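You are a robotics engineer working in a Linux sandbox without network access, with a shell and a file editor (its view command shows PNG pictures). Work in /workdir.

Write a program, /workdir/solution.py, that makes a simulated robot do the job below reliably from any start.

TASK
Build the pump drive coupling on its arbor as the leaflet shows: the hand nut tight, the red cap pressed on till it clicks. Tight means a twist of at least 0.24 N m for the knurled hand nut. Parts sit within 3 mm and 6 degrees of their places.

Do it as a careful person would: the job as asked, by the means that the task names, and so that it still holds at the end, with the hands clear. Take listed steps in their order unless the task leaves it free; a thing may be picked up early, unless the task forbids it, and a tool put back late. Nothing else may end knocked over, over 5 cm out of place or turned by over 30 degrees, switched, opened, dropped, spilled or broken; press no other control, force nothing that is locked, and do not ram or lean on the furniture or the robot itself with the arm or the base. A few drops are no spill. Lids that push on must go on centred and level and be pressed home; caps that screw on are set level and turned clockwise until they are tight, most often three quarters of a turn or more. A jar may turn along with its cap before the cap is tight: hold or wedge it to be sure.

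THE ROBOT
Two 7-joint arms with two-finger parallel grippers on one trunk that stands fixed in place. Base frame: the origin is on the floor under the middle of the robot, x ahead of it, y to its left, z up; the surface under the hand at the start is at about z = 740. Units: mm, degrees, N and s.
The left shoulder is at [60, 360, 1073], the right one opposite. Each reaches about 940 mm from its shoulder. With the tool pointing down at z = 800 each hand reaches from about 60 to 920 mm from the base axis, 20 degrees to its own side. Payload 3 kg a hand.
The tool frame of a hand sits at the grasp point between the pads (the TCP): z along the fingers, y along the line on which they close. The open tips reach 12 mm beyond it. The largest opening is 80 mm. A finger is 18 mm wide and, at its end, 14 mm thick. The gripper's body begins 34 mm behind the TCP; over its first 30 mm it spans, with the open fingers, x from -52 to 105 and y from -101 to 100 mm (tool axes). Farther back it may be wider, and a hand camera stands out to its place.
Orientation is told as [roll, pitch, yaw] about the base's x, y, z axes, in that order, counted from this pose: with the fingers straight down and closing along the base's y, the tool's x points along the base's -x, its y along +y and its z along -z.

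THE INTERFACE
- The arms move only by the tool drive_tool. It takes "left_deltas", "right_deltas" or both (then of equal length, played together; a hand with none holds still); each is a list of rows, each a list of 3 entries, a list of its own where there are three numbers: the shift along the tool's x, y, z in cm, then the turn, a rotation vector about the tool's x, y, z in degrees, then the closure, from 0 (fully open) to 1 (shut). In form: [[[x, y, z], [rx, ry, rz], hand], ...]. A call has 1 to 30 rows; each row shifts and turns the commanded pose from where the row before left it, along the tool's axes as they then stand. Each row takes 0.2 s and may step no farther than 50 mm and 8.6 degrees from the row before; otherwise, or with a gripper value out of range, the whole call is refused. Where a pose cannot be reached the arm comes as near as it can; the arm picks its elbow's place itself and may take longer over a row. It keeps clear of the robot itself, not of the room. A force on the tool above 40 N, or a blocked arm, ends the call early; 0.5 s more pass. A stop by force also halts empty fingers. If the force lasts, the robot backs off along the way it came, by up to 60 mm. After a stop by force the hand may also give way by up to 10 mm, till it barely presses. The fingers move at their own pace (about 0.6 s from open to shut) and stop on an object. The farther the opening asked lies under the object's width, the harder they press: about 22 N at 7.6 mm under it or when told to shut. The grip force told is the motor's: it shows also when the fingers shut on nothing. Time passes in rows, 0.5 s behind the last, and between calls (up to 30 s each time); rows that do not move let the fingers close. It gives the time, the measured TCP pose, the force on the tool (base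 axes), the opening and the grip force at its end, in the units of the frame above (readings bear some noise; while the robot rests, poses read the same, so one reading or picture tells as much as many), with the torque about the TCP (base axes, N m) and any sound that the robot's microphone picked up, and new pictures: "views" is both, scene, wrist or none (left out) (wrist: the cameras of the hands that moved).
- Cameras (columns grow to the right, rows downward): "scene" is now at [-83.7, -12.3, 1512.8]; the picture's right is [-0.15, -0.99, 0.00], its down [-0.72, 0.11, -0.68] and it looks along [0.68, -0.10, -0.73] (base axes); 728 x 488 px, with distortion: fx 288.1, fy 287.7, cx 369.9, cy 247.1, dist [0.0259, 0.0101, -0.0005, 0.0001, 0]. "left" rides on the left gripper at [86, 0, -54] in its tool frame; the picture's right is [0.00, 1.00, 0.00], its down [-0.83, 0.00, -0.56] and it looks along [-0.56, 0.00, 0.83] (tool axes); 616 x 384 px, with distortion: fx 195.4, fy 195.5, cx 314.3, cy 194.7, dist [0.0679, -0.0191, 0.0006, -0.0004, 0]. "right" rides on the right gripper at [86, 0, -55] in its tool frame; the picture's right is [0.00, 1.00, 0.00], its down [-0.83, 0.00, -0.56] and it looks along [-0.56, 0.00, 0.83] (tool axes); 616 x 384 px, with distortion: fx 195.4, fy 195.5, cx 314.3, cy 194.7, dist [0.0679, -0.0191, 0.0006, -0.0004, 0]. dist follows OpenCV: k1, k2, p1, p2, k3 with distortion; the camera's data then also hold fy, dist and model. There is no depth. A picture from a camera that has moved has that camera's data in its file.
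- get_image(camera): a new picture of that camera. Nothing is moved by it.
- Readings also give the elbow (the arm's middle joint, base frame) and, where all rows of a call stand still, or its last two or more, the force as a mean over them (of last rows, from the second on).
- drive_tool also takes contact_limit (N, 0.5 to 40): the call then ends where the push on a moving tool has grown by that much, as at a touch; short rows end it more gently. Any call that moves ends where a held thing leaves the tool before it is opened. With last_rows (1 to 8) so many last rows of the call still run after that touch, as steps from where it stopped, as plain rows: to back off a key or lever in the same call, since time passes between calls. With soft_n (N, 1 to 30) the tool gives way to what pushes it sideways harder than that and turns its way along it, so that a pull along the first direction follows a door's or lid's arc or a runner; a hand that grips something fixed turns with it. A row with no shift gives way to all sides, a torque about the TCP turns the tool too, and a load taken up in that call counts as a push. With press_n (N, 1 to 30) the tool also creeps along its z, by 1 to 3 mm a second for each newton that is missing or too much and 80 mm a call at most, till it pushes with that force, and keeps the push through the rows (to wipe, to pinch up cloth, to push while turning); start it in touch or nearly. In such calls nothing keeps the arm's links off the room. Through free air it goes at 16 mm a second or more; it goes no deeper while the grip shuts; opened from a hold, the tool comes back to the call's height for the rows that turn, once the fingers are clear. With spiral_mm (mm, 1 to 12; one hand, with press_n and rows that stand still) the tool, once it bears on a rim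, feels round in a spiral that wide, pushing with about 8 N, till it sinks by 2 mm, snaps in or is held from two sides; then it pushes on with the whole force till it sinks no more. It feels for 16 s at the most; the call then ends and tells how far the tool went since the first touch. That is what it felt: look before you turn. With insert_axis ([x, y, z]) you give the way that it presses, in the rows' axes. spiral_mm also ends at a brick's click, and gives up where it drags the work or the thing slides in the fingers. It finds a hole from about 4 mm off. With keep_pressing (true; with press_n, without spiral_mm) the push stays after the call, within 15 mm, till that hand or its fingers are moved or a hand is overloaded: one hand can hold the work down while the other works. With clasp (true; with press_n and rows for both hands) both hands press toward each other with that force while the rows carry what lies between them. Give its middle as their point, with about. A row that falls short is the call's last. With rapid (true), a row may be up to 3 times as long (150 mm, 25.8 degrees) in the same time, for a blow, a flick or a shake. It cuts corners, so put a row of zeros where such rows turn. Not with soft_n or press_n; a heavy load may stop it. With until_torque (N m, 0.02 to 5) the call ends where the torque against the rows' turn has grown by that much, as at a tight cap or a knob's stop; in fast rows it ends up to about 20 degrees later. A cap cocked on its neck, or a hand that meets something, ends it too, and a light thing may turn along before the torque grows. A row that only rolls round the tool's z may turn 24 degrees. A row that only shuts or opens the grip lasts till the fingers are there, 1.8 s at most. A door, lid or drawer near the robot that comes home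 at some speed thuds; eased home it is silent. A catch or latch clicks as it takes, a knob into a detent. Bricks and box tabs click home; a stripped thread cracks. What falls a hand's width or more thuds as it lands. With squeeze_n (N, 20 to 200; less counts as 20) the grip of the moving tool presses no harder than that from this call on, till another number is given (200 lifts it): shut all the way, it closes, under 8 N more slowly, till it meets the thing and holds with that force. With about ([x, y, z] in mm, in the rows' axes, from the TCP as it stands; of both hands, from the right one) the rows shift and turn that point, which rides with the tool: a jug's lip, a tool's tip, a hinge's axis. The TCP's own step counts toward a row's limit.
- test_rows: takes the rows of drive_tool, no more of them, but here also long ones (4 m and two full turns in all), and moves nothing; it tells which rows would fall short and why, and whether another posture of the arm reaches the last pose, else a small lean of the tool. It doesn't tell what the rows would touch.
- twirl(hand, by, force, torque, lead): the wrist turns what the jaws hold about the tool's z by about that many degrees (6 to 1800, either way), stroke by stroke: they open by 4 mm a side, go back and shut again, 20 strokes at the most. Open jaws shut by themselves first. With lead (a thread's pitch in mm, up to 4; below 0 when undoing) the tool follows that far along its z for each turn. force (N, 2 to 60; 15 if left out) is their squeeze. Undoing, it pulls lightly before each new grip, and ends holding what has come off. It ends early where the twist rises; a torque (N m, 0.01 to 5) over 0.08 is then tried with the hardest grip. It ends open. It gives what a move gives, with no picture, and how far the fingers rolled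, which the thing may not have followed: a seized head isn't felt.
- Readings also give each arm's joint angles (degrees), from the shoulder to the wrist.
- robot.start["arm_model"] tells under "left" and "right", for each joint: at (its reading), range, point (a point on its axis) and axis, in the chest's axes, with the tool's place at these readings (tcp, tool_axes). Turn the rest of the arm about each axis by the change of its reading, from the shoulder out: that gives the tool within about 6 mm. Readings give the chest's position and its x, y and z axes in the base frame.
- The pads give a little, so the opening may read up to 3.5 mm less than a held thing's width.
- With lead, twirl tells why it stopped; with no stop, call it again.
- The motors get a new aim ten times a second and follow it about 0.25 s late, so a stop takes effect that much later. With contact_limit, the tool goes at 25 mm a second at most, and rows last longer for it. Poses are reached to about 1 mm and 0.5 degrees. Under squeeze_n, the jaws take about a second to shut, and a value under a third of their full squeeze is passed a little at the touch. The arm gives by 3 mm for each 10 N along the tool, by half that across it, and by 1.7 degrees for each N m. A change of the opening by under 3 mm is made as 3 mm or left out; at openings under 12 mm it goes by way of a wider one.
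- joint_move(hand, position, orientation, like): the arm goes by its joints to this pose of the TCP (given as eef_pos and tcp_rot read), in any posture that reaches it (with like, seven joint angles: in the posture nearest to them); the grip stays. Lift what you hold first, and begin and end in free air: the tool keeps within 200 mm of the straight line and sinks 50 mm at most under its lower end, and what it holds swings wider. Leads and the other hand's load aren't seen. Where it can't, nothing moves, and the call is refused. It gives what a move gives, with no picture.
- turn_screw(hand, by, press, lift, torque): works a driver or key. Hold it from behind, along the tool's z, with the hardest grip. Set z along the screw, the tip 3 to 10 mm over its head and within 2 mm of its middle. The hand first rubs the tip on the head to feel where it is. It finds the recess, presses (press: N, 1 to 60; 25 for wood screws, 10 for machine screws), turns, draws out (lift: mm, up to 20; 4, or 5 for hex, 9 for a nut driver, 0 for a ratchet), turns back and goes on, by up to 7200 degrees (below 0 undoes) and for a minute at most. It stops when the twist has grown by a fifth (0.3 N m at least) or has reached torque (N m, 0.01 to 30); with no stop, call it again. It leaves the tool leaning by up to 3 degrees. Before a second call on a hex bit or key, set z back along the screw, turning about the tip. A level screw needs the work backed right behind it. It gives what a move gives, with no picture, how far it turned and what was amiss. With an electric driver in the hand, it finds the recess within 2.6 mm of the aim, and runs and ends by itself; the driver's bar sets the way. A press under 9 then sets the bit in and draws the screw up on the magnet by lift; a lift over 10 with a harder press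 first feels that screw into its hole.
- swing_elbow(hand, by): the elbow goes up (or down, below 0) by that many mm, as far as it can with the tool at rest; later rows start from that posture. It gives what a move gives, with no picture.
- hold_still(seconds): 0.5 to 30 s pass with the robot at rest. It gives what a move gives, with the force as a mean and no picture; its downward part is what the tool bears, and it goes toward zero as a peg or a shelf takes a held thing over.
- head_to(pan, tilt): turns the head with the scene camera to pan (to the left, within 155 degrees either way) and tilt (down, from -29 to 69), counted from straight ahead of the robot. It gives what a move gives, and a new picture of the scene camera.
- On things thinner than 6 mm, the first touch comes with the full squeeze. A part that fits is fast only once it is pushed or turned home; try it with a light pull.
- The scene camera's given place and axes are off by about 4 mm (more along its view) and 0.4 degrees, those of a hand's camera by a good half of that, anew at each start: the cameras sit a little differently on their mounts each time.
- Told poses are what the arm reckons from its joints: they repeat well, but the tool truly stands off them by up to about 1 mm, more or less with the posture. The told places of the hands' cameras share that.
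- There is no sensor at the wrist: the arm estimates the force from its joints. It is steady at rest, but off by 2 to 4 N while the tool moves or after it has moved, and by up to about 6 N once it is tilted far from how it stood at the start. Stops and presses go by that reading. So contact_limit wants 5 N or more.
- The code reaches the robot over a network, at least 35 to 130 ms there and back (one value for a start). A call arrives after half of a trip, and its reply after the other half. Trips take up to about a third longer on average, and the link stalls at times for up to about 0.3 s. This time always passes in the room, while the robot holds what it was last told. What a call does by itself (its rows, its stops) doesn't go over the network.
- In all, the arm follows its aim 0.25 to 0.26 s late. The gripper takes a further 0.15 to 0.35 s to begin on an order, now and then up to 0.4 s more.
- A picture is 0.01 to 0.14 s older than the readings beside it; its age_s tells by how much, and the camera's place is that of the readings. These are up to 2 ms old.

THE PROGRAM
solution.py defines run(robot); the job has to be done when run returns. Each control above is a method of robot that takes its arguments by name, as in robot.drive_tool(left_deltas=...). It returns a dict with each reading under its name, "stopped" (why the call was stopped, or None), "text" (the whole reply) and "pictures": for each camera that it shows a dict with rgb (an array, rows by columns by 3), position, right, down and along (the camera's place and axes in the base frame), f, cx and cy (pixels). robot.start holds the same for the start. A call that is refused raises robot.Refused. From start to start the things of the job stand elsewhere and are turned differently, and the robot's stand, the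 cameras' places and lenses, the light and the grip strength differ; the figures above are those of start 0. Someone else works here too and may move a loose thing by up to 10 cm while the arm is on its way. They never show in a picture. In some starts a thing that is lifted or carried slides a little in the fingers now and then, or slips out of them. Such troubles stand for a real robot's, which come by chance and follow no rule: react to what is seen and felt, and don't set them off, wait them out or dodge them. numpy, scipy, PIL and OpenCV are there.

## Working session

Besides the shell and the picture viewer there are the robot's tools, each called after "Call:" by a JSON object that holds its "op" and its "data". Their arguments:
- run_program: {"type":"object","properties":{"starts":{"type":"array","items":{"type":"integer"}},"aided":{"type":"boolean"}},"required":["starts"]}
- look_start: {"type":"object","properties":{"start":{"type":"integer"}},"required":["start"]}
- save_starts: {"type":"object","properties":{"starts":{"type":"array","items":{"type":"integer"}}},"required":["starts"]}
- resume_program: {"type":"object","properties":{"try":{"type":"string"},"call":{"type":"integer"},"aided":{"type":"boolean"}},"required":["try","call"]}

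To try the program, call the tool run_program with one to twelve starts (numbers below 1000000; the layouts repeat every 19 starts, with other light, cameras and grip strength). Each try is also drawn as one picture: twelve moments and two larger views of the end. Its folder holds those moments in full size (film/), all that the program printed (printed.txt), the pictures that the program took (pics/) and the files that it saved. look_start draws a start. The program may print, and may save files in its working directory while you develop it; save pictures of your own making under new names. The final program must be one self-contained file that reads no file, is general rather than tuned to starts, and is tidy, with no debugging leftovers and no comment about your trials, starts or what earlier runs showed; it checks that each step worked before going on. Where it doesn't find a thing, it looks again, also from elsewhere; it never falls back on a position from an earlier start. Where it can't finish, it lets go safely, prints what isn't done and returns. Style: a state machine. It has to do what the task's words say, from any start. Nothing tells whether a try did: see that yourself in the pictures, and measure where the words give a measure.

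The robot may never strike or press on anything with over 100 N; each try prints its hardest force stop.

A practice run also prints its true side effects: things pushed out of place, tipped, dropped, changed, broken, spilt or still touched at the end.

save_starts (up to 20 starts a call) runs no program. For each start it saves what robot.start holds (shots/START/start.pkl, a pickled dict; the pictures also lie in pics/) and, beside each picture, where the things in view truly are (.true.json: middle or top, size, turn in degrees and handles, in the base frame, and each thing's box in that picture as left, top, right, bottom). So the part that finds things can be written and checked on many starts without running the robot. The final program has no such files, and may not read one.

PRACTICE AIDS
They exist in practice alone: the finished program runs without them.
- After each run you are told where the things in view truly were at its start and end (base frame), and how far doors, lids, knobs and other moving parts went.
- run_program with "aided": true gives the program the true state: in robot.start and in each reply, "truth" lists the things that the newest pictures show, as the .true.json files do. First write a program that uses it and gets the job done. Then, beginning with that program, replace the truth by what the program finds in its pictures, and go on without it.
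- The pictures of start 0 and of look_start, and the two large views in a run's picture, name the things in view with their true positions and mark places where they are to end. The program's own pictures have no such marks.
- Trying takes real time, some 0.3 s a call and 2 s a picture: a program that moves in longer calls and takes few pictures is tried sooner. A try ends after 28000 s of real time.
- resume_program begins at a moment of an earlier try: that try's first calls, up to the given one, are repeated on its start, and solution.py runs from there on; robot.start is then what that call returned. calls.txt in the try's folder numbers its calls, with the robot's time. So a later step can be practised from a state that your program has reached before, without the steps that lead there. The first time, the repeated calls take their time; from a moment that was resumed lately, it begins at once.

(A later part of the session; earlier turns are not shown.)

```bash
cd /workdir; ls dev; wc -l dev/p*.py; cat mk.sh; cat dev/p00*.py dev/p10*.py
```

```text
al.py
cs.py
dbg.py
dims.py
dv.py
e1.py
e2.py
e3.py
e4.py
ed.py
fs.py
fs2.py
geo.py
k1.py
k2.py
layouts.pkl
lib0.py
meas0.py
mont.py
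mounts.pkl
mounts2.pkl
p00_head.py
p10_geom.py
p20_models.py
p30_view.py
p40_find.py
p50_arm.py
p60_plan.py
p70_job.py
pins.py
rep.py
rod.py
rod2.py
sv.py
t1.py
t10.py
t11.py
t2.py
t3.py
t5.py
t6.py
t7.py
t8.py
t9.py
truth.py
v1.py
v2.py
v3.py
x1.py
x2.py
x3.py
x3b.py
x4.py
xlib.py
   12 dev/p00_head.py
  229 dev/p10_geom.py
   97 dev/p20_models.py
  184 dev/p30_view.py
  208 dev/p40_find.py
  180 dev/p50_arm.py
  206 dev/p60_plan.py
  406 dev/p70_job.py
   35 dev/pins.py
 1557 total
#!/bin/sh
# ./mk.sh        development build;  ./mk.sh final   clean build;  ./mk.sh xN   experiment
cd /workdir
case "$1" in
final) cat dev/p[0-9][0-9]_*.py | grep -v '# DBG' > solution.py;;
"") cat dev/p[0-9][0-9]_*.py dev/dbg.py > solution.py;;
*) cat dev/p[0-9][0-9]_*.py dev/dbg.py dev/$1.py > solution.py;;
esac
python3 -m py_compile solution.py
"""Builds the pump drive coupling on its arbor."""

import collections
import functools
import heapq
import itertools

import cv2
import numpy as np
from scipy.spatial.transform import Rotation


# ---------------------------------------------------------------- geometry

UP = np.array([0.0, 0.0, 1.0])
FINGERS_DOWN = np.diag([-1.0, 1.0, -1.0])


def turn(vector):
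    """Rotation matrix of a rotation vector in degrees."""
    return Rotation.from_rotvec(np.asarray(vector, float), degrees=True).as_matrix()


def rotvec(matrix):
    return Rotation.from_matrix(matrix).as_rotvec(degrees=True)


def wrap(angle, period=360.0):
    return (angle + period / 2) % period - period / 2


def heading(vector):
    return float(np.degrees(np.arctan2(vector[1], vector[0])))


def flat(angle):
    """Level unit vector with this heading."""
    return np.array([np.cos(np.radians(angle)), np.sin(np.radians(angle)), 0.0])


def norm(vector):
    return float(np.linalg.norm(vector))


def attitude(yaw, tilt=0.0):
    """Tool axes for a yaw and a tilt about the closing line; a tilt above 0 raises the camera."""
    (x, y, _), (c, s, _) = flat(yaw), flat(tilt)
    return np.array([[-x * c, -y, -x * s], [-y * c, x, -y * s], [s, 0.0, -c]])


class Pose:
    """A frame: its origin p and its axes R."""

    def __init__(self, p, R=None):
        self.p = np.array(p, float)
        self.R = np.eye(3) if R is None else np.array(R, float)

    def __mul__(self, other):
        return Pose(self.out(other.p), self.R @ other.R)

    def inverse(self):
        return Pose(-self.R.T @ self.p, self.R.T)

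    def out(self, points):
        return np.asarray(points, float) @ self.R.T + self.p

    def into(self, points):
        return (np.asarray(points, float) - self.p) @ self.R

    def shifted(self, shift):
        return Pose(self.p + shift, self.R)

    def raised(self, height):
        return self.shifted(height * UP)

    def nudged(self, six):
        """Shifted and turned along its own axes."""
        return self * Pose(six[:3], turn(six[3:]))

    @property
    def yaw(self):
        return heading(self.R[:, 0])


def upright(x, y, z, yaw=0.0):
    return Pose([x, y, z], turn([0, 0, yaw]))


class Solid:
    """A cylinder (one size: its radius) or a box (two half sizes) that stands along z.

    A hole only adds its rim to what is seen. lean shears the solid along x as it rises.
    """

    def __init__(self, size, z0, z1, at=(0.0, 0.0), hole=False, foot=True, lean=0.0):
        self.round = np.isscalar(size)
        self.half = np.array([size, size] if self.round else size, float)
        self.z0, self.z1, self.at = z0, z1, np.array(at, float)
        self.hole, self.foot, self.lean = hole, foot, np.array([lean, 0.0])

    def across(self, points):
        return points[..., :2] - self.at - self.lean * points[..., 2:]

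    def spot(self, xy, z):
        return np.c_[xy + self.at + self.lean * z, np.full(len(xy), z)]

    def distance(self, points):
        """Distance of points from the solid, below 0 inside it."""
        xy = self.across(points)
        if self.round:
            side = np.hypot(xy[..., 0], xy[..., 1]) - self.half[0]
        else:
            x, y = (np.abs(xy[..., 0]) - self.half[0]) / np.hypot(1, self.lean[0]), np.abs(xy[..., 1]) - self.half[1]
            side = np.hypot(np.maximum(x, 0), np.maximum(y, 0)) + np.minimum(np.maximum(x, y), 0)
        end = np.maximum(self.z0 - points[..., 2], points[..., 2] - self.z1)
        return np.hypot(np.maximum(side, 0), np.maximum(end, 0)) + np.minimum(np.maximum(side, end), 0)

    def blocks(self, points, eye, grow):
        """How far the sight from the eye to each point gets, as a share of the way, past the solid grown by so much."""
        xy, half = self.across(points), self.half + grow
        ray = np.c_[self.across(eye) - xy, eye[2] - points[:, 2]]
        ray = np.where(np.abs(ray) < 1e-9, 1e-9, ray)
        a, b = (self.z0 - grow - points[:, 2]) / ray[:, 2], (self.z1 + grow - points[:, 2]) / ray[:, 2]
        enter, leave = np.maximum(np.minimum(a, b), 0), np.minimum(np.maximum(a, b), 1)
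        if self.round:
            square = (ray[:, :2] ** 2).sum(1)
            middle = -(xy * ray[:, :2]).sum(1) / square
            root = np.sqrt(np.maximum(middle ** 2 - ((xy ** 2).sum(1) - half[0] ** 2) / square, 0))
            enter, leave = np.maximum(enter, middle - root), np.minimum(leave, middle + root)
        else:
            a, b = (-half - xy) / ray[:, :2], (half - xy) / ray[:, :2]
            enter, leave = np.maximum(enter, np.minimum(a, b).max(1)), np.minimum(leave, np.maximum(a, b).min(1))
        return np.where(enter < leave, 1 - leave, 1.0)

    def rim(self, step, grow=0.0):
        """Points round the solid's section, grown by so much, and the normals there."""
        half = np.maximum(self.half + grow, 0.01)
        if self.round:
            angle = np.linspace(0, 2 * np.pi, 4 * max(2, int(np.ceil(1.6 * half[0] / step))), endpoint=False)
            normal = np.c_[np.cos(angle), np.sin(angle)]
            return half[0] * normal, normal
        rim, normal = [], []
        for face in np.array([[1, 0], [0, 1], [-1, 0], [0, -1]]):
            along = np.abs(face[::-1])
            shares = np.linspace(-1, 1, 1 + int(np.ceil(2 * (along @ half) / step)))
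            rim.append(face * half + shares[:, None] * along * half)
            normal.append(np.tile(face, (len(shares), 1)))
        return np.vstack(rim), np.vstack(normal).astype(float)

    def skin(self, step, grow=0.0):
        """Points all over the surface of the solid, grown by so much."""
        low, high = self.z0 - grow, max(self.z1 + grow, self.z0 - grow)
        points = [self.spot(self.rim(step, grow)[0], z)
                  for z in np.linspace(low, high, 1 + int(np.ceil((high - low) / step)))]
        for inset in np.arange(step, self.half.min() + grow + step / 2, step):
            points += [self.spot(self.rim(step, grow - inset)[0], z) for z in (low, high)]
        return np.vstack(points)

    def outline(self, eye, step):
        """Points on the edges as seen from the eye, and the edges' directions there."""
        rim, normal = self.rim(step)
        away = self.across(eye)
        if not self.round:
            corners = np.array([[1, 1], [1, -1], [-1, 1], [-1, -1]]) * self.half
            clear = (np.abs(rim) < self.half - 1).any(1)
            rim, normal = rim[clear], normal[clear]
        elif norm(away) > 1.3 * self.half[0]:
            side = np.arctan2(away[1], away[0]) + np.array([-1, 1]) * np.arccos(self.half[0] / norm(away))
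            corners = self.half[0] * np.c_[np.cos(side), np.sin(side)]
        else:
            corners = np.zeros((0, 2))
        along = np.c_[-normal[:, 1], normal[:, 0], np.zeros(len(rim))]
        points = [self.spot(rim, z) for z in (self.z1, self.z0)[:1 + self.foot]]
        ways = [along] * len(points)
        if not self.hole:
            for z in np.arange(self.z0 + 2, self.z1 - 1.9, step):
                points.append(self.spot(corners, z))
                ways.append(np.tile(np.r_[self.lean, 1], (len(corners), 1)))
        return np.vstack(points), np.vstack(ways)


class Body:
    """Solids at a pose, and the room that a hand has to leave round them."""

    def __init__(self, solids, pose, margin=0.0):
        self.shape, self.pose, self.margin = solids, pose, margin
        self.solids = [solid for solid in solids if not solid.hole]
        corners = np.vstack([solid.spot(np.array([-solid.half, solid.half]), z)
                             for solid in self.solids for z in (solid.z0, solid.z1)])
        self.middle, self.half = (corners.max(0) + corners.min(0)) / 2, np.ptp(corners, axis=0) / 2

    def distance(self, points):
        local = self.pose.into(points)
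        return np.min([solid.distance(local) for solid in self.solids], axis=0)


def clearance(points, bodies, plenty=20.0):
    """The least room between the points and the bodies' margins, up to plenty."""
    room, (x, y, z) = plenty, points.T.copy()
    for body in bodies:
        middle, half = body.pose.out(body.middle), np.abs(body.pose.R) @ body.half + room + body.margin
        near = (np.abs(z - middle[2]) < half[2]) & (np.abs(x - middle[0]) < half[0]) & (np.abs(y - middle[1]) < half[1])
        if near.any():
            room = min(room, body.distance(points[near]).min() - body.margin)
        if room <= 0:
            break
    return room


def sight(points, eye, bodies, grow):
    """How far the sight from the eye to each point gets past the bodies, as a share of the way."""
    share = np.ones(len(points))
    for body in bodies:
        local, local_eye = body.pose.into(points), body.pose.into(eye)
        for solid in body.solids:
            share = np.minimum(share, solid.blocks(local, local_eye, grow))
    return share


def hidden(points, eye, bodies, grow):
    return sight(points, eye, bodies, grow) < 1


def cheapest_first(options, *checks):
    """Yields (cost, option) pairs from the cheapest up. Each check adds to a cost, and runs only when it has to."""
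    queue = [(cost, k, 0, option) for k, (cost, option) in enumerate(options) if cost < np.inf]
    heapq.heapify(queue)
    while queue:
        cost, k, done, option = heapq.heappop(queue)
        if done == len(checks):
            yield cost, option
            continue
        cost += checks[done](option)
        if cost < np.inf:
            heapq.heappush(queue, (cost, k, done + 1, option))


def grid(xs, ys, z):
    return np.stack(np.meshgrid(xs, ys, [z], indexing="ij"), -1).reshape(-1, 3).astype(float)
```

```bash
cd /workdir; cat dev/p20*.py dev/p30*.py
```

```text
# ---------------------------------------------------------------- the kit and the hand (mm)

BENCH = 740.0
PIN_CIRCLE = 37.0
HOLE_ANGLES = (45, 135, 225, 315)
HOLES = [PIN_CIRCLE * flat(angle)[:2] for angle in HOLE_ANGLES]
ARBOR_TIP = 127.0


class Kind:
    """What a thing looks like and, for a part, how it is handled.

    period: the turn after which it looks the same (0: round).
    leans: the angles of its axis at which it may come to rest; flips: both its ends are alike.
    grip: the width that the jaws meet; tips: how high above its foot the fingers may end, the best first.
    seat: the height of its foot when it is home; entry: that of the top of what it goes on or into.
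    fall: how far it may slide down by itself after the jaws let go.
    """

    def __init__(self, name, paint, solids, period=0, leans=(0,), flips=False, grip=0.0, tips=(), seat=0.0,
                 entry=ARBOR_TIP, fall=0.0):
        self.name, self.paint, self.solids, self.period = name, paint, solids, period
        self.leans, self.flips = leans, flips
        self.grip, self.tips, self.seat, self.fall = grip, tips, seat, fall
        self.hover = entry - seat + 12
        base = solids[0]
        self.radius = norm(base.half) if not base.round else base.half[0]
        self.height = max(solid.z1 for solid in solids)
        inner = base.skin(min(self.radius / 3, 30), -min(2.0, (base.z1 - base.z0) / 2))
        inner = inner[inner[:, 2] < 45]
        for solid in solids[1:]:
            if solid.z1 >= base.z1 and (solid.hole or solid.z0 >= base.z1):
                inner = inner[solid.distance(inner * [1, 1, 0] + solid.z1 * UP) > 1]
        self.inner = inner[np.random.default_rng(0).permutation(len(inner))[:32]]
        self.outer = base.spot(base.rim(self.radius / 2, 8)[0], 0.0)

    def middle(self, pose):
        return pose.out(self.height / 2 * UP)

    def reversed(self, pose):
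        """The same place, taken up end for end."""
        return pose * Pose(self.height * UP, turn([180, 0, 0]))

    def depth(self, lean):
        """How far it reaches below its middle when its axis leans by so much."""
        return np.abs(flat(lean)) @ [self.height / 2, self.radius, 0]

    def resting(self, lean=0.0, yaw=0.0):
        """Its pose at rest on the origin."""
        axes = turn([0, 0, yaw]) @ turn([0, lean, 0])
        return Pose(self.depth(lean) * UP - self.height / 2 * axes[:, 2], axes)


ARBOR = Kind("arbor", "slate", [Solid((61.9, 79.9), 0, 9.6), Solid(29.8, 9.6, 23.2), Solid((10, 10), 23.2, 46.5),
                                Solid(7.75, 46.5, 88.2), Solid(5.8, 88.2, 126.2)], period=180)
RACK = Kind("pin rack", "grey", [Solid((20, 82), 0, 20)]
            + [Solid(6.5, 0, 20, (0, y), hole=True) for y in (-63, -21, 21, 63)], period=180)
STAND = Kind("washer stand", "grey", [Solid((20, 24), 0, 3), Solid((20, 8), 3, 12)], period=180)
LEAFLET = Kind("leaflet", "grey", [Solid((2, 210), 0, 263, (2, 0), lean=0.53), Solid((95, 210), 0, 3, (98, 0)),
                                   Solid((2, 210), 0, 263, (191, 0), lean=-0.18)], period=360)

DRIVE_HUB = Kind("drive hub", "grey", [Solid(51.85, 0, 11.6), Solid(19.8, 11.6, 25.6, foot=False),
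                                       Solid((10.6, 10.6), 0, 25.6, hole=True)]
                 + [Solid(6.5, 0, 11.6, at, hole=True) for at in HOLES],
                 period=90, grip=40, tips=(14,), seat=24, fall=2)
COLLAR = Kind("collar", "brass", [Solid(17.5, 0, 9.8), Solid(8.9, 0, 9.8, hole=True)],
              leans=(0, 90), flips=True, grip=35, tips=(2,), seat=50, fall=34)
PIN = Kind("pin", "edges", [Solid(5.9, 0, 43)],
           leans=(0, 90), flips=True, grip=12, tips=(15, 28), seat=26, entry=36, fall=2)
BUSH = Kind("bush", "orange", [Solid(11.7, 0, 33), Solid(6.4, 0, 33, hole=True)],
            leans=(0, 90), flips=True, grip=23, tips=(9, 18), seat=36, entry=70, fall=8)
PUMP_HUB = Kind("pump hub", "blue", [Solid(51.8, 0, 11.6), Solid(19.9, 11.6, 31.4, foot=False),
                                     Solid(8.4, 0, 31.4, hole=True)]
                + [Solid(13.5, 0, 11.6, at, hole=True) for at in HOLES],
                period=90, grip=40, tips=(14, 19), seat=60, fall=4)
WASHER = Kind("washer", "black", [Solid(15.8, 0, 3.6), Solid(6.4, 0, 3.6, hole=True)],
              grip=31, tips=(-2, 1.2), seat=92, fall=8)
NUT = Kind("nut", "brass", [Solid(16.9, 4, 15.8), Solid(5.95, 0, 15.8, hole=True)],
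           leans=(0, 90), grip=35, tips=(4,), seat=106.5, fall=2)
CAP = Kind("cap", "red", [Solid(8.2, 0, 13.3), Solid(5.8, 0, 11, hole=True)],
           leans=(0, 90, 180), grip=16, tips=(2,), seat=116)

ORDER = [DRIVE_HUB, COLLAR] + 4 * [PIN] + 4 * [BUSH] + [PUMP_HUB, WASHER, NUT, CAP]


def fingers(width):
    """The two fingers at this opening, in the tool's frame."""
    solids = []
    for side in (-1, 1):
        solids.append(Solid((9, 7), -10, 12, (0, side * (width / 2 + 7))))
        solids.append(Solid((11, 12), -40, -10, (0, side * (width / 2 + 15))))
    return solids


PALM = [Solid((23, 102), -126, -34)]


# ---------------------------------------------------------------- pictures and edge fitting

def ramp(values, zero, one):
    return np.clip((values - zero) / (one - zero), 0, 1)


class View:
    """A hand camera's picture. mount holds the camera's corrections, white the bench's colour in it."""

    def __init__(self, picture, hand, width, mount=np.zeros(6), white=None):
        self.rgb = picture["rgb"].astype(np.float32)
        self.smooth = cv2.GaussianBlur(self.rgb, (0, 0), 0.6)
        axes = np.array([picture["right"], picture["down"], picture["along"]], float).T
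        self.told = Pose(picture["position"], Rotation.from_matrix(axes).as_matrix())
        self.focal = np.array([picture["f"], picture.get("fy", picture["f"])])
        self.centre = np.array([picture["cx"], picture["cy"]])
        self.dist = np.array(picture.get("dist", np.zeros(5)), float)
        self.size = np.array(self.rgb.shape[1::-1])
        self.hand = hand
        self.blockers = [Body(fingers(width + 1) + PALM, hand)]
        self.correct(mount)
        self.white = self.bench_colour() if white is None else white
        self.paints = {}

    def correct(self, mount):
        self.camera = self.told.nudged(mount)
        self.eye = self.camera.p

    def project(self, points, camera=None):
        local = (camera or self.camera).into(points)
        xy = np.clip(local[..., :2] / np.maximum(local[..., 2:], 1.0), -1.75, 1.75)
        x, y = xy[..., 0], xy[..., 1]
        k1, k2, p1, p2, k3 = self.dist
        r2 = x * x + y * y
        gain = 1 + r2 * (k1 + r2 * (k2 + r2 * k3))
        bent = np.stack([x * gain + 2 * p1 * x * y + p2 * (r2 + 2 * x * x),
                         y * gain + p1 * (r2 + 2 * y * y) + 2 * p2 * x * y], -1)
        return np.where(r2[..., None] < 3.0, bent * self.focal + self.centre, -50.0)

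    def inside(self, pixels, border=6):
        return ((pixels >= border) & (pixels < self.size - 1 - border)).all(-1)

    def sees(self, points, bodies=()):
        return self.inside(self.project(points)) & ~hidden(points, self.eye, self.blockers + list(bodies), 1.5)

    def sample(self, image, pixels):
        shape = pixels.shape[:-1]
        flat_pixels = pixels.reshape(-1, 2).astype(np.float32)
        pad = -len(flat_pixels) % 1024
        grid = np.vstack([flat_pixels, np.zeros((pad, 2), np.float32)]).reshape(-1, 1024, 2)
        values = cv2.remap(image, grid, None, cv2.INTER_LINEAR, borderMode=cv2.BORDER_REPLICATE)
        return values.reshape(-1, *image.shape[2:])[:len(flat_pixels)].reshape(*shape, *image.shape[2:])

    def bench_colour(self):
        spots = grid(np.arange(380, 800, 15), np.arange(-480, 480, 15), BENCH)
        return np.median(self.sample(self.smooth, self.project(spots[self.sees(spots)])), axis=0)

    def slopes(self):
        """The products xx, xy and yy of the picture's gradients."""
        x, y = (cv2.Sobel(np.log(self.smooth + 20), cv2.CV_32F, *order) / 4 for order in ((1, 0), (0, 1)))
        return cv2.GaussianBlur(np.dstack([(x * x).sum(2), (x * y).sum(2), (y * y).sum(2)]), (0, 0), 0.8)

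    def paint(self, name):
        """How well each pixel, taken against the bench's colour, passes for this paint."""
        if name not in self.paints:
            red, green, blue = cv2.split(np.log((self.smooth + 4) / (self.white + 4)).astype(np.float32))
            warm, cool = red - green, blue - green
            tint = cv2.GaussianBlur(cool - warm, (0, 0), 1.0)
            dent = cv2.morphologyEx(green, cv2.MORPH_BLACKHAT, np.ones((27, 27), np.uint8))
            neutral = ramp(np.maximum(np.abs(warm), np.abs(cool)), 0.3, 0.2)
            self.paints = {
                "orange": ramp(warm, 0.3, 0.55) * ramp(cool, -0.15, -0.35),
                "red": ramp(warm, 0.4, 0.7) * ramp(cool, -0.35, -0.2),
                "brass": ramp(cool, -0.12, -0.3) * ramp(warm, 0.5, 0.3),
                "blue": ramp(tint, 0.45, 0.8),
                "grey": ramp(tint, 0.05, 0.12) * ramp(tint, 0.45, 0.35),
                "slate": ramp(tint, 0.12, 0.22) * ramp(tint, 0.55, 0.4) * ramp(green, 0.1, -0.1),
                "black": neutral * np.maximum(ramp(green, -0.5, -0.9), ramp(dent, 0.25, 0.6)),
                "edges": ramp(np.sqrt(cv2.dilate(self.slopes[..., ::2].sum(2), np.ones((13, 13)))), 0.04, 0.12)}
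        return self.paints[name]

    def depths(self, bodies):
        """How far each pixel's sight gets past the hand and the bodies; 0 on the picture's border."""
        coarse = self.size // 4
        pixels = grid(4 * np.arange(coarse[0]) + 1.5, 4 * np.arange(coarse[1]) + 1.5, 0)[:, None, :2].copy()
        lens = np.array([[self.focal[0], 0, self.centre[0]], [0, self.focal[1], self.centre[1]], [0, 0, 1]])
        rays = np.c_[cv2.undistortPoints(pixels, lens, self.dist)[:, 0], np.ones(len(pixels))] @ self.camera.R.T
        ends = self.eye + 1000 * rays / np.linalg.norm(rays, axis=1, keepdims=True)
        depth = 1000 * sight(ends, self.eye, self.blockers + list(bodies), 1.5).reshape(coarse).T
        depth = cv2.resize(depth.astype(np.float32), tuple(self.size), interpolation=cv2.INTER_NEAREST)
        depth[[0, -1]], depth[:, [0, -1]] = 0, 0
        return depth

    def edge_points(self, solids, pose, bodies=(), spacing=3.0):
        """The model's edge points that are in view (model frame), their pixels and their normals."""
        eye = pose.into(self.eye)
        step = max(1.2, spacing * norm(eye) / self.focal[0])
        points, ways = map(np.vstack, zip(*[solid.outline(eye, step) for solid in solids]))
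        keep = ~hidden(points, eye, [Body(solids, Pose(np.zeros(3)))], -0.15) & self.sees(pose.out(points), bodies)
        points, ways = points[keep], ways[keep]
        pixels = self.project(pose.out(points))
        along = self.project(pose.out(points + 0.5 * ways)) - pixels
        along /= np.linalg.norm(along, axis=1, keepdims=True) + 1e-9
        return points, pixels, np.c_[-along[:, 1], along[:, 0]]

    def find_edges(self, pixels, normals, reach):
        """Offset along each normal to the likeliest edge within reach, and that edge's contrast."""
        offsets = np.arange(-np.ceil(reach) - 1, np.ceil(reach) + 1.1, 0.5)
        tangents = np.c_[normals[:, 1], -normals[:, 0]]
        spots = (pixels[:, None, None] + offsets[None, :, None, None] * normals[:, None, None]
                 + np.array([-1.0, 0.0, 1.0])[None, None, :, None] * tangents[:, None, None])
        profile = self.sample(self.smooth, spots).mean(2)
        slope = np.linalg.norm(profile[:, 2:] - profile[:, :-2], axis=-1)
        slope /= 20 + profile.mean((1, 2))[:, None]
        peak = (slope[:, 1:-1] >= slope[:, 2:]) & (slope[:, 1:-1] > slope[:, :-2])
        rank = peak * np.sqrt(slope[:, 1:-1]) * np.exp(-0.7 * (offsets[2:-2] / reach) ** 2)
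        best, rows = rank.argmax(1), np.arange(len(pixels))
        before, at, after = slope[rows, best], slope[rows, best + 1], slope[rows, best + 2]
        fraction = np.clip(0.5 * (after - before) / np.maximum(2 * at - before - after, 1e-6), -0.5, 0.5)
        return offsets[2:-2][best] + 0.5 * fraction, at * peak[rows, best]


class Fit:
    """A fitted pose, the share of the model's edges that the pictures bear out, and their number."""

    def __init__(self, pose, support=0.0, count=0, mount=None):
        self.pose, self.support, self.count, self.mount = pose, support, count, mount

    @property
    def merit(self):
        """What decides between two readings of the same thing."""
        return self.count * (self.support - 0.4)


def fit_model(views, solids, pose, slack, bodies=(), reaches=(5, 3, 2, 1.5, 1.5), frame=None, mount_slack=None):
    """Moves a model till its edges lie on those of the views.

    slack tells how far it may be off along and about its own axes or those of frame (0: not at all).
    With mount_slack, the corrections of the views' camera are fitted as well.
    """
    slack = np.r_[slack, np.zeros(6) if mount_slack is None else mount_slack].astype(float)
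    free = np.flatnonzero(slack)
    values = np.zeros(12)
    support, count = 0.0, 0
    frame = frame or pose

    def moved(trial):
        return frame.nudged(trial[:6]) * frame.inverse() * pose

    def pixels_at(view, points, trial):
        camera = None if mount_slack is None else view.told.nudged(trial[6:])
        return view.project(moved(trial).out(points), camera)

    for reach in reaches:
        slopes, gaps, contrasts = [], [], []
        for view in views:
            if mount_slack is not None:
                view.correct(values[6:])
            points, pixels, normals = view.edge_points(solids, moved(values), bodies)
            if len(points):
                gap, contrast = view.find_edges(pixels, normals, reach)
                slopes.append(np.stack([((pixels_at(view, points, values + 0.05 * np.eye(12)[k]) - pixels)
                                         * normals).sum(1) / 0.05 for k in free], 1))
                gaps.append(gap)
                contrasts.append(contrast)
        if sum(map(len, gaps)) < 8:
            return Fit(pose)
        slope, gap, contrast = np.vstack(slopes), np.concatenate(gaps), np.concatenate(contrasts)
        trust = np.clip((contrast - 0.02) / 0.10, 0, 1)
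        change = np.zeros(len(free))
        for width in (reach, 0.6 * reach, 0.4 * reach, 0.3 * reach):
            weight = trust / (1 + ((gap - slope @ change) / width) ** 2) ** 2
            change = np.linalg.solve((slope.T * weight) @ slope + np.diag(slack[free] ** -2),
                                     (slope.T * weight) @ gap - values[free] / slack[free] ** 2)
        values[free] += change
        support = float(np.mean(ramp(contrast, 0.02, 0.08) * (np.abs(gap - slope @ change) < 0.9)))
        count = len(gap)
    if mount_slack is not None:
        for view in views:
            view.correct(values[6:])
    return Fit(moved(values), support, count, values[6:])
```

```bash
cd /workdir; cat dev/p40*.py dev/p50*.py
```

```text
# ---------------------------------------------------------------- finding things

class PaintMap:
    """Tells for points in space how much of a paint the views show there."""

    def __init__(self, views, paint, bodies=()):
        self.views = views
        self.layers = [np.dstack([view.paint(paint), view.depths(bodies)]).astype(np.float32) for view in views]

    def share(self, points):
        total, weights = np.zeros(len(points)), 0.02
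        for view, layer in zip(self.views, self.layers):
            paint, depth = view.sample(layer, view.project(points)).T
            distance = np.linalg.norm(points - view.eye, axis=1)
            weight = (distance < depth + 4) * (300 / np.maximum(distance, 300)) ** 2
            total, weights = total + weight * paint, weights + weight
        return total / weights

    def cover(self, kind, places, axes):
        """Those of the places at which the kind's shape covers its paint, and how well it does."""
        total = np.zeros(len(places))
        for done, point in enumerate(kind.inner @ axes.T, 1):
            total += self.share(places + point)
            keep = total > 0.3 * done - 0.6 * (done > 2) - 0.2 * (kind.period > 0)
            places, total = places[keep], total[keep]
            if not len(places):
                return places, total
        spill = np.mean([self.share(places + point) for point in kind.outer @ axes.T], axis=0)
        return places, total / len(kind.inner) - 0.7 * spill

    def match(self, kind, pose):
        return np.sqrt(self.share(pose.out(kind.inner)).mean())


class RodMap(PaintMap):
    """The same for a bright rod, which mirrors what is round it and shows only by its edges."""

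    def __init__(self, views, paint, bodies=()):
        super().__init__(views, paint, bodies)
        self.slopes = []
        for view, layer in zip(views, self.layers):
            strange = np.ones(layer.shape[:2], np.float32)
            for body in bodies:
                if body.half.max() < 200:
                    columns, rows = np.round(view.edge_points(body.shape, body.pose)[1]).astype(int).T
                    strange[rows, columns] = 0
            self.slopes.append(view.slopes * cv2.erode(strange, np.ones((5, 5)))[..., None])

    def cover(self, kind, places, axes):
        axis, total = kind.height * axes[:, 2], np.zeros((len(places), 2))
        busy = self.share(places + axis / 2) > 0.5
        for view, layer, slopes in zip(self.views, self.layers, self.slopes):
            seen = np.flatnonzero(busy & view.inside(view.project(places + axis / 2)))
            if len(seen):
                total[seen] += self.edges(view, layer, slopes, places[seen], axis, kind.radius)
        return places, total[:, 0] / (total[:, 1] + 0.25)

    @staticmethod
    def edges(view, layer, slopes, feet, axis, radius):
        """How plain the sides and ends of rods are in one view, times that view's weight, and the weight."""
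        def plainness(pixels, x, y):
            xx, xy, yy = np.moveaxis(view.sample(slopes, pixels), -1, 0)
            across = np.clip(xx * x * x + 2 * xy * x * y + yy * y * y, 0, xx + yy)
            return ramp(np.sqrt(across) - np.sqrt(xx + yy - across), 0.01, 0.1)

        ray = feet + axis / 2 - view.eye
        distance, side = np.linalg.norm(ray, axis=1), np.cross(axis, ray)
        weight = np.linalg.norm(side, axis=1) / (distance * norm(axis)) * (250 / np.maximum(distance, 250)) ** 2
        side *= radius / (np.linalg.norm(side, axis=1, keepdims=True) + 1e-9)
        sides = 1.0
        for line in (feet - side, feet + side):
            start, way = view.project(line), view.project(line + axis) - view.project(line)
            pixels = start + np.array([0.15, 0.4, 0.65, 0.9])[:, None, None] * way
            x, y = way.T / (np.linalg.norm(way, axis=1) + 1e-9)
            sides = sides * plainness(pixels, -y, x).mean(0)
            weight = weight * (distance < view.sample(layer, pixels)[..., 1] + 10).mean(0)
        far = np.cross(side, axis / norm(axis)) * np.sign(ray @ axis)[:, None]
        ends = 0.6 * plainness(view.project(feet + axis + far), x, y) + 0.4 * plainness(view.project(feet - far), x, y)
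        return np.c_[weight * np.cbrt(sides * (ends + 0.05)), weight]

    def match(self, kind, pose):
        near = pose.p + grid([-2, 0, 2], [-2, 0, 2], 0)
        return float(ramp(self.cover(kind, near, pose.R)[1].max(), 0.2, 0.5))


def likely_places(paint_map, kind, spots, rests, count):
    """The poses, out of all rests at all spots, that suit the kind best."""
    found = []
    for rest in rests:
        places, scores = paint_map.cover(kind, spots + rest.p, rest.R)
        found += [(scores[k], Pose(places[k], rest.R)) for k in np.argsort(-scores)[:1000] if scores[k] > 0.15]
    best = []
    for _, pose in sorted(found, key=lambda two: -two[0]):
        if all(norm(kind.middle(pose) - kind.middle(other)) > max(10, 0.6 * kind.radius) for other in best):
            best.append(pose)
            if len(best) == count:
                break
    return best


def lean_of(pose):
    """The angle of a thing's axis, to the nearest right angle."""
    return 90 * int(round(np.degrees(np.arccos(np.clip(pose.R[2, 2], -1, 1))) / 90))


def fit_at_rest(views, kind, pose, bodies=(), shift=5.0, **options):
    """Fits a thing that can only shift and turn on what it rests on."""
    slack = [shift, shift, 0.3, 0, 0, 6.0 * (kind.period > 0 or lean_of(pose) == 90)]
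    return fit_model(views, kind.solids, pose, slack, bodies, frame=Pose(kind.middle(pose)), **options)


def examine(views, kind, pose, bodies=()):
    """Fits a thing near this pose in the four views that show it best, each by itself."""
    counts = [len(np.unique(view.edge_points(kind.solids[:1 + 9 * (kind.period > 0)], pose, bodies)[1] // 4, axis=0))
              for view in views]
    chosen = [views[k] for k in np.argsort(counts)[::-1][:4] if counts[k] >= max(7, 0.55 * max(counts))]
    if not chosen:
        return Fit(pose)
    if kind.period:
        nudges = [[0, 0, 0, 0, 0, yaw] for yaw in range(-40, 50, 10)] if kind.period == 90 else \
                 [[x, y, 0, 0, 0, 0] for x in (-8, 0, 8) for y in (-42, -8, 0, 8, 42)]
        trials = [fit_at_rest(chosen[:1], kind, pose.nudged(nudge), bodies) for nudge in nudges]
        pose = max(trials, key=lambda fit: fit.support).pose
    fits = [fit_at_rest([view], kind, pose, bodies) for view in chosen]
    weights = np.array([fit.support ** 2 * fit.count + 1e-6 for fit in fits])
    changes = [np.r_[pose.into(fit.pose.p), rotvec(pose.R.T @ fit.pose.R)] for fit in fits]
    return Fit(pose.nudged(np.average(changes, axis=0, weights=weights)),
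               np.average([fit.support for fit in fits], weights=[fit.count + 1 for fit in fits]),
               sum(fit.count for fit in fits))


def free_spots(area, step, bodies, climb=False):
    """Spots in an area (x0, x1, y0, y1) that the bodies leave free; with climb also those on top of them."""
    spots = grid(np.arange(area[0], area[1], step), np.arange(area[2], area[3], step), BENCH)
    for body, solid in [(body, solid) for body in bodies for solid in body.solids if climb and not lean_of(body.pose)]:
        tops = body.pose.into(spots) * [1, 1, 0] + solid.z1 * UP
        under = solid.distance(tops) <= 0
        spots[under, 2] = np.maximum(spots[under, 2], body.pose.p[2] + solid.z1)
    for body in bodies:
        spots = spots[body.distance(spots + 6 * UP) > 2 + body.margin]
    return spots


def find(views, kind, spots, rests, bodies=(), tries=3):
    """Fits of this kind, the best first. rests: lists of poses on the origin, one for each lean."""
    paint_map = (RodMap if kind.paint == "edges" else PaintMap)(views, kind.paint, bodies)
    poses = [pose for alike in rests for pose in likely_places(paint_map, kind, spots, alike, tries)]
    poses += [kind.reversed(pose) for pose in poses if lean_of(pose) == 90 and not kind.flips]
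    fits = [examine(views, kind, pose, bodies) for pose in poses]
    for fit in fits:
        fit.support *= paint_map.match(kind, fit.pose)

    def same(one, other):
        overlap = Body(kind.solids, other).distance(one.out(kind.inner)).min() < 0
        return overlap or lean_of(one) == lean_of(other) and norm(one.p - other.p) < 16

    apart = []
    for fit in sorted(fits, key=lambda fit: -fit.merit):
        if fit.support > 0.2 and not any(same(fit.pose, other.pose) for other in apart):
            apart.append(fit)
    return sorted(apart, key=lambda fit: -fit.support)


def turned(kind, yaws, lean=0):
    return [kind.resting(lean, yaw) for yaw in yaws]


def find_in_hand(view, kind, held, bodies):
    """Fits a held part, which may have slid or swung in the fingers; the fit's pose is in the tool's frame."""
    frame = upright(*view.hand.p, heading(view.hand.R[:, 1]) - 90)

    def trial(x, z, swing):
        start = frame.nudged([x, 0, z, 0, swing, 0]) * frame.inverse() * view.hand * held
        fit = fit_model([view], kind.solids, start, [1.5, 1, 3, 0, 2 if swing else 0.5, 0], bodies, (6, 4, 2, 1.5), frame)
        fit.support *= (1 - 0.02 * abs(x) - 0.003 * (abs(z) + abs(swing))) * min(1, fit.count / 15)
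        return fit

    fits = [trial(x, z, 0) for x in (0, -5, 5) for z in range(4, -25, -4)]
    if max(fit.support for fit in fits) < 0.6:
        fits += [trial(x, z, side * swing) for x in (0, -6, 6) for z in (0, -6, -12, -18)
                 for side in (-1, 1) for swing in (5, 10, 16, 24, 32, 42)]
    best = max(fits, key=lambda fit: fit.support)
    return Fit(view.hand.inverse() * best.pose, best.support, best.count)


def fit_stand(views, washer):
    """The pose of the stand under the washer."""
    views = sorted(views, key=lambda view: norm(view.eye - washer.pose.p))[:4]
    fits = [fit_at_rest(views, STAND, upright(*washer.pose.p[:2], BENCH, yaw), [washer], 1.5, reaches=(3, 2, 1.5))
            for yaw in range(0, 180, 10)]
    return max(fits, key=lambda fit: fit.support).pose


def find_walls(views, middle, bodies):
    """The walls behind and beside the bench: where its colour ends, going out from the middle."""
    paint_map = PaintMap(views, "grey", bodies)
    walls = []
    for bearing, width in ((0, 550), (90, 220), (-90, 220)):
        frame = upright(*middle[:2], BENCH, bearing)
        ranges = np.arange(250, 900, 5)
        grey = np.array([np.percentile(paint_map.share(frame.out(grid([far], np.arange(-width, width, 10), 0))), 65)
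                         for far in ranges])
        rise = [grey[k:k + 10].mean() - grey[k - 10:k].mean() for k in range(10, len(ranges) - 10)]
        if max(rise) > 0.3:
            walls.append(Body([Solid((500, 2000), -100, 1500, (500 + ranges[10 + np.argmax(rise)], 0))], frame, 12))
    return walls


# ---------------------------------------------------------------- the arms

class Aim:
    """A tool pose as place, yaw and tilt. The yaw counts whole turns, so it tells the wrist's way."""

    def __init__(self, p, yaw, tilt=0.0):
        self.p, self.yaw, self.tilt = np.array(p, float), float(yaw), float(tilt)

    @property
    def pose(self):
        return Pose(self.p, attitude(self.yaw, self.tilt))

    def shifted(self, shift):
        return Aim(self.p + shift, self.yaw, self.tilt)

    def raised(self, height):
        return self.shifted(height * UP)

    def at_height(self, z):
        return self.raised(z - self.p[2])

    def toward(self, other, share):
        return Aim(self.p + share * (other.p - self.p), self.yaw + share * (other.yaw - self.yaw),
                   self.tilt + share * (other.tilt - self.tilt))


class Arm:
    """One arm: keeps track of its commanded pose and turns aims into rows."""

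    def __init__(self, robot, name):
        self.robot, self.name = robot, name
        self.side = 1 if name == "left" else -1
        self.shoulder = np.array([60.0, 360.0 * self.side, 1073.0])
        self.mount, self.white, self.arbor = np.zeros(6), None, None
        self.closure, self.sounds = 0.0, ""
        self.home = Aim([600, 370 * self.side, 1280], 0)
        self.model = robot.start["arm_model"][name]
        self.chest = Pose(robot.start["chest position"], np.transpose(robot.start["chest axes"]))
        self.aim = Aim(np.zeros(3), 0.0)
        self.read(robot.start)
        self.adopt(self.pose)

    def read(self, reply):
        self.reply = reply  # DBG
        self.pose = Pose(reply[self.name + "_eef_pos"],
                         Rotation.from_euler("xyz", reply[self.name + "_tcp_rot"], degrees=True).as_matrix()
                         @ FINGERS_DOWN)
        self.force = np.array(reply[self.name + "_ft_force"], float)
        self.torque = np.array(reply[self.name + "_ft_torque"], float)
        self.width = float(reply[self.name + "_width"])
        self.joints = np.array(reply[self.name + "_joint angles"], float)
        self.sounds += str(reply.get("heard") or "")
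        return reply

    def adopt(self, pose):
        """Takes this as the commanded pose."""
        self.command = pose
        yaw = self.aim.yaw + wrap(heading(pose.R[:, 1]) - 90 - self.aim.yaw)
        tilt = np.degrees(np.arctan2(-pose.R[:, 2] @ flat(yaw), -pose.R[2, 2]))
        self.aim = Aim(pose.p, yaw, tilt)
        self.doubt = 1.0

    def plan_rows(self, aims, step):
        poses, start = [], self.aim
        for aim in aims:
            swing = np.hypot(aim.yaw - start.yaw, aim.tilt - start.tilt)
            count = int(np.ceil(max(norm(aim.p - start.p) / step, swing / 7.4, 1e-6 * (aim is aims[-1]))))
            shares = np.arange(1, count + 1) / count
            if step > 20 and norm(aim.p - start.p) > 20:
                shares = np.r_[0.4 / count, shares[:-1], 1 - 0.3 / count, 1]
            poses += [start.toward(aim, share) for share in shares]
            start = aim
        return poses

    def row(self, start, end):
        return [(start.into(end.p) / 10).tolist(), rotvec(start.R.T @ end.R).tolist(), float(self.closure)]

    def drive(self, rows, **options):
        return self.read(self.robot.drive_tool(**{self.name + "_deltas": rows}, **options))

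    def still(self, count):
        return [self.row(self.command, self.command)] * count

    def move(self, *aims, step=44.0, rest=0, free=True, **options):
        """Goes through the aims; gives the reason of a stop, or None. free: nothing pushes the hand."""
        askew = rotvec(self.command.R.T @ self.aim.pose.R)
        if norm(askew) > 1:
            count = int(norm(askew) // 8) + 1
            self.drive([[[0.0, 0.0, 0.0], (askew / count).tolist(), float(self.closure)]] * count)
            self.command = Pose(self.command.p, self.aim.pose.R)
        waypoints = self.plan_rows(aims, step) + [aims[-1]] * rest
        for first in range(0, len(waypoints), 30):
            batch = waypoints[first:first + 30]
            poses = [self.command] + [aim.pose for aim in batch]
            stopped = self.drive([self.row(a, b) for a, b in zip(poses, poses[1:])], **options)["stopped"]
            if stopped:
                self.aim = min(batch, key=lambda aim: norm(aim.p - self.pose.p) + norm(rotvec(aim.pose.R.T @ self.pose.R)))
                self.adopt(Pose(self.pose.p, self.aim.pose.R) if "row's line" in stopped else self.pose)
                return stopped
            self.doubt += 0.01 + (0.0006 * norm(poses[-1].p - poses[0].p)) ** 2
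            self.aim, self.command = batch[-1], poses[-1]
        if free:
            gain = self.doubt / (self.doubt + 0.12)
            self.doubt *= 1 - gain
            self.command = Pose(self.command.p + gain * (self.pose.p - self.command.p),
                                turn(0.6 * gain * rotvec(self.pose.R @ self.command.R.T)) @ self.command.R)
        return None

    def reaches(self, aims):
        """Asks the robot whether the arm can follow these aims."""
        steps, start = [], self.aim
        for aim in aims:
            count = int(abs(aim.yaw - start.yaw) // 45) + 1
            steps += [start.toward(aim, (k + 1) / count).pose for k in range(count)]
            start = aim
        rows = [self.row(a, b) for a, b in zip([self.command] + steps, steps)]
        try:
            return "every row is in reach" in self.robot.test_rows(**{self.name + "_deltas": rows})["text"]
        except self.robot.Refused:
            return False

    def elbow_path(self, aims):
        """Where the elbow's two joints pass on the way through the aims, if the joints move as little as they can."""
        model, joints, path = self.model, self.joints, []
        for aim in self.plan_rows(aims, 60.0):
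            link, points, axes = self.chest, [], []
            for point, axis, angle in zip(model["point"], model["axis"], joints - model["at"]):
                points.append(link.out(point))
                axes.append(link.R @ axis)
                rotation = turn(angle * np.array(axis))
                link = link * Pose(point - rotation @ point, rotation)
            tool = link * Pose(model["tcp"], np.transpose(model["tool_axes"]))
            slopes = np.vstack([np.cross(axes, tool.p - points).T / 1000, np.transpose(axes)])
            error = np.r_[np.degrees(aim.p - tool.p) / 1000, rotvec(aim.pose.R @ tool.R.T)]
            joints = joints + slopes.T @ np.linalg.solve(slopes @ slopes.T + 1e-4 * np.eye(6), error)
            path += points[2:4]

    def untwist(self):
        """Takes out the twist that the upper arm gathers on its ways; the hand is at home."""
        if abs(self.joints[2]) > 6:
            like = self.joints + self.joints[2] * np.array([1, 0, -1, 0, 0, 0, 0])
            self.read(self.robot.joint_move(hand=self.name, position=self.home.p.tolist(), orientation=[0.0, 0.0, 0.0],
                                            like=like.tolist()))
            self.adopt(self.pose)
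            note('  untwist', like, self.joints, self.pose.p)  # DBG

    def open_to(self, width, rest=0, **options):
        self.closure = float(np.clip(1 - width / 80.0, 0, 1))
        return self.drive(self.still(1 + rest), **options)

    def press(self, force, **options):
        """Pushes straight down with this force."""
        self.drive(self.still(5), press_n=force, insert_axis=(self.command.R.T @ -UP).tolist(), **options)
        self.adopt(self.pose)

    def look(self):
        reply = self.robot.get_image(camera=self.name)
        view = View(reply["pictures"][self.name], self.pose, self.width, self.mount, self.white)
        self.white = view.white
        return view

    def wrist(self, aim):
        """The frame of the wrist's bend at this aim, with z along its axis."""
        axis = aim.pose.R[:, 2]
        inward = (self.shoulder - aim.p) * [1, 1, 0]
        inward -= axis * (inward @ axis)
        inward /= norm(inward)
        across = axis[[1, 2, 0]] * inward[[2, 0, 1]] - axis[[2, 0, 1]] * inward[[1, 2, 0]]
        return Pose(aim.p - 207 * axis + 88 * inward, np.array([axis, inward, across]).T)

    def strain(self, aim):
        """How awkward an aim is for this arm: endless where it is out of reach."""
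        stretch = norm(self.wrist(aim).p - self.shoulder)
        roll = abs(aim.yaw - heading(aim.p - self.shoulder) + 45 * self.side)
        if not 220 < stretch < 716 or roll > 160:
            return np.inf
        return (roll / 100) ** 4 + max(0.0, stretch - 640) / 12 + max(0.0, 100 - self.side * aim.p[1]) / 150
```

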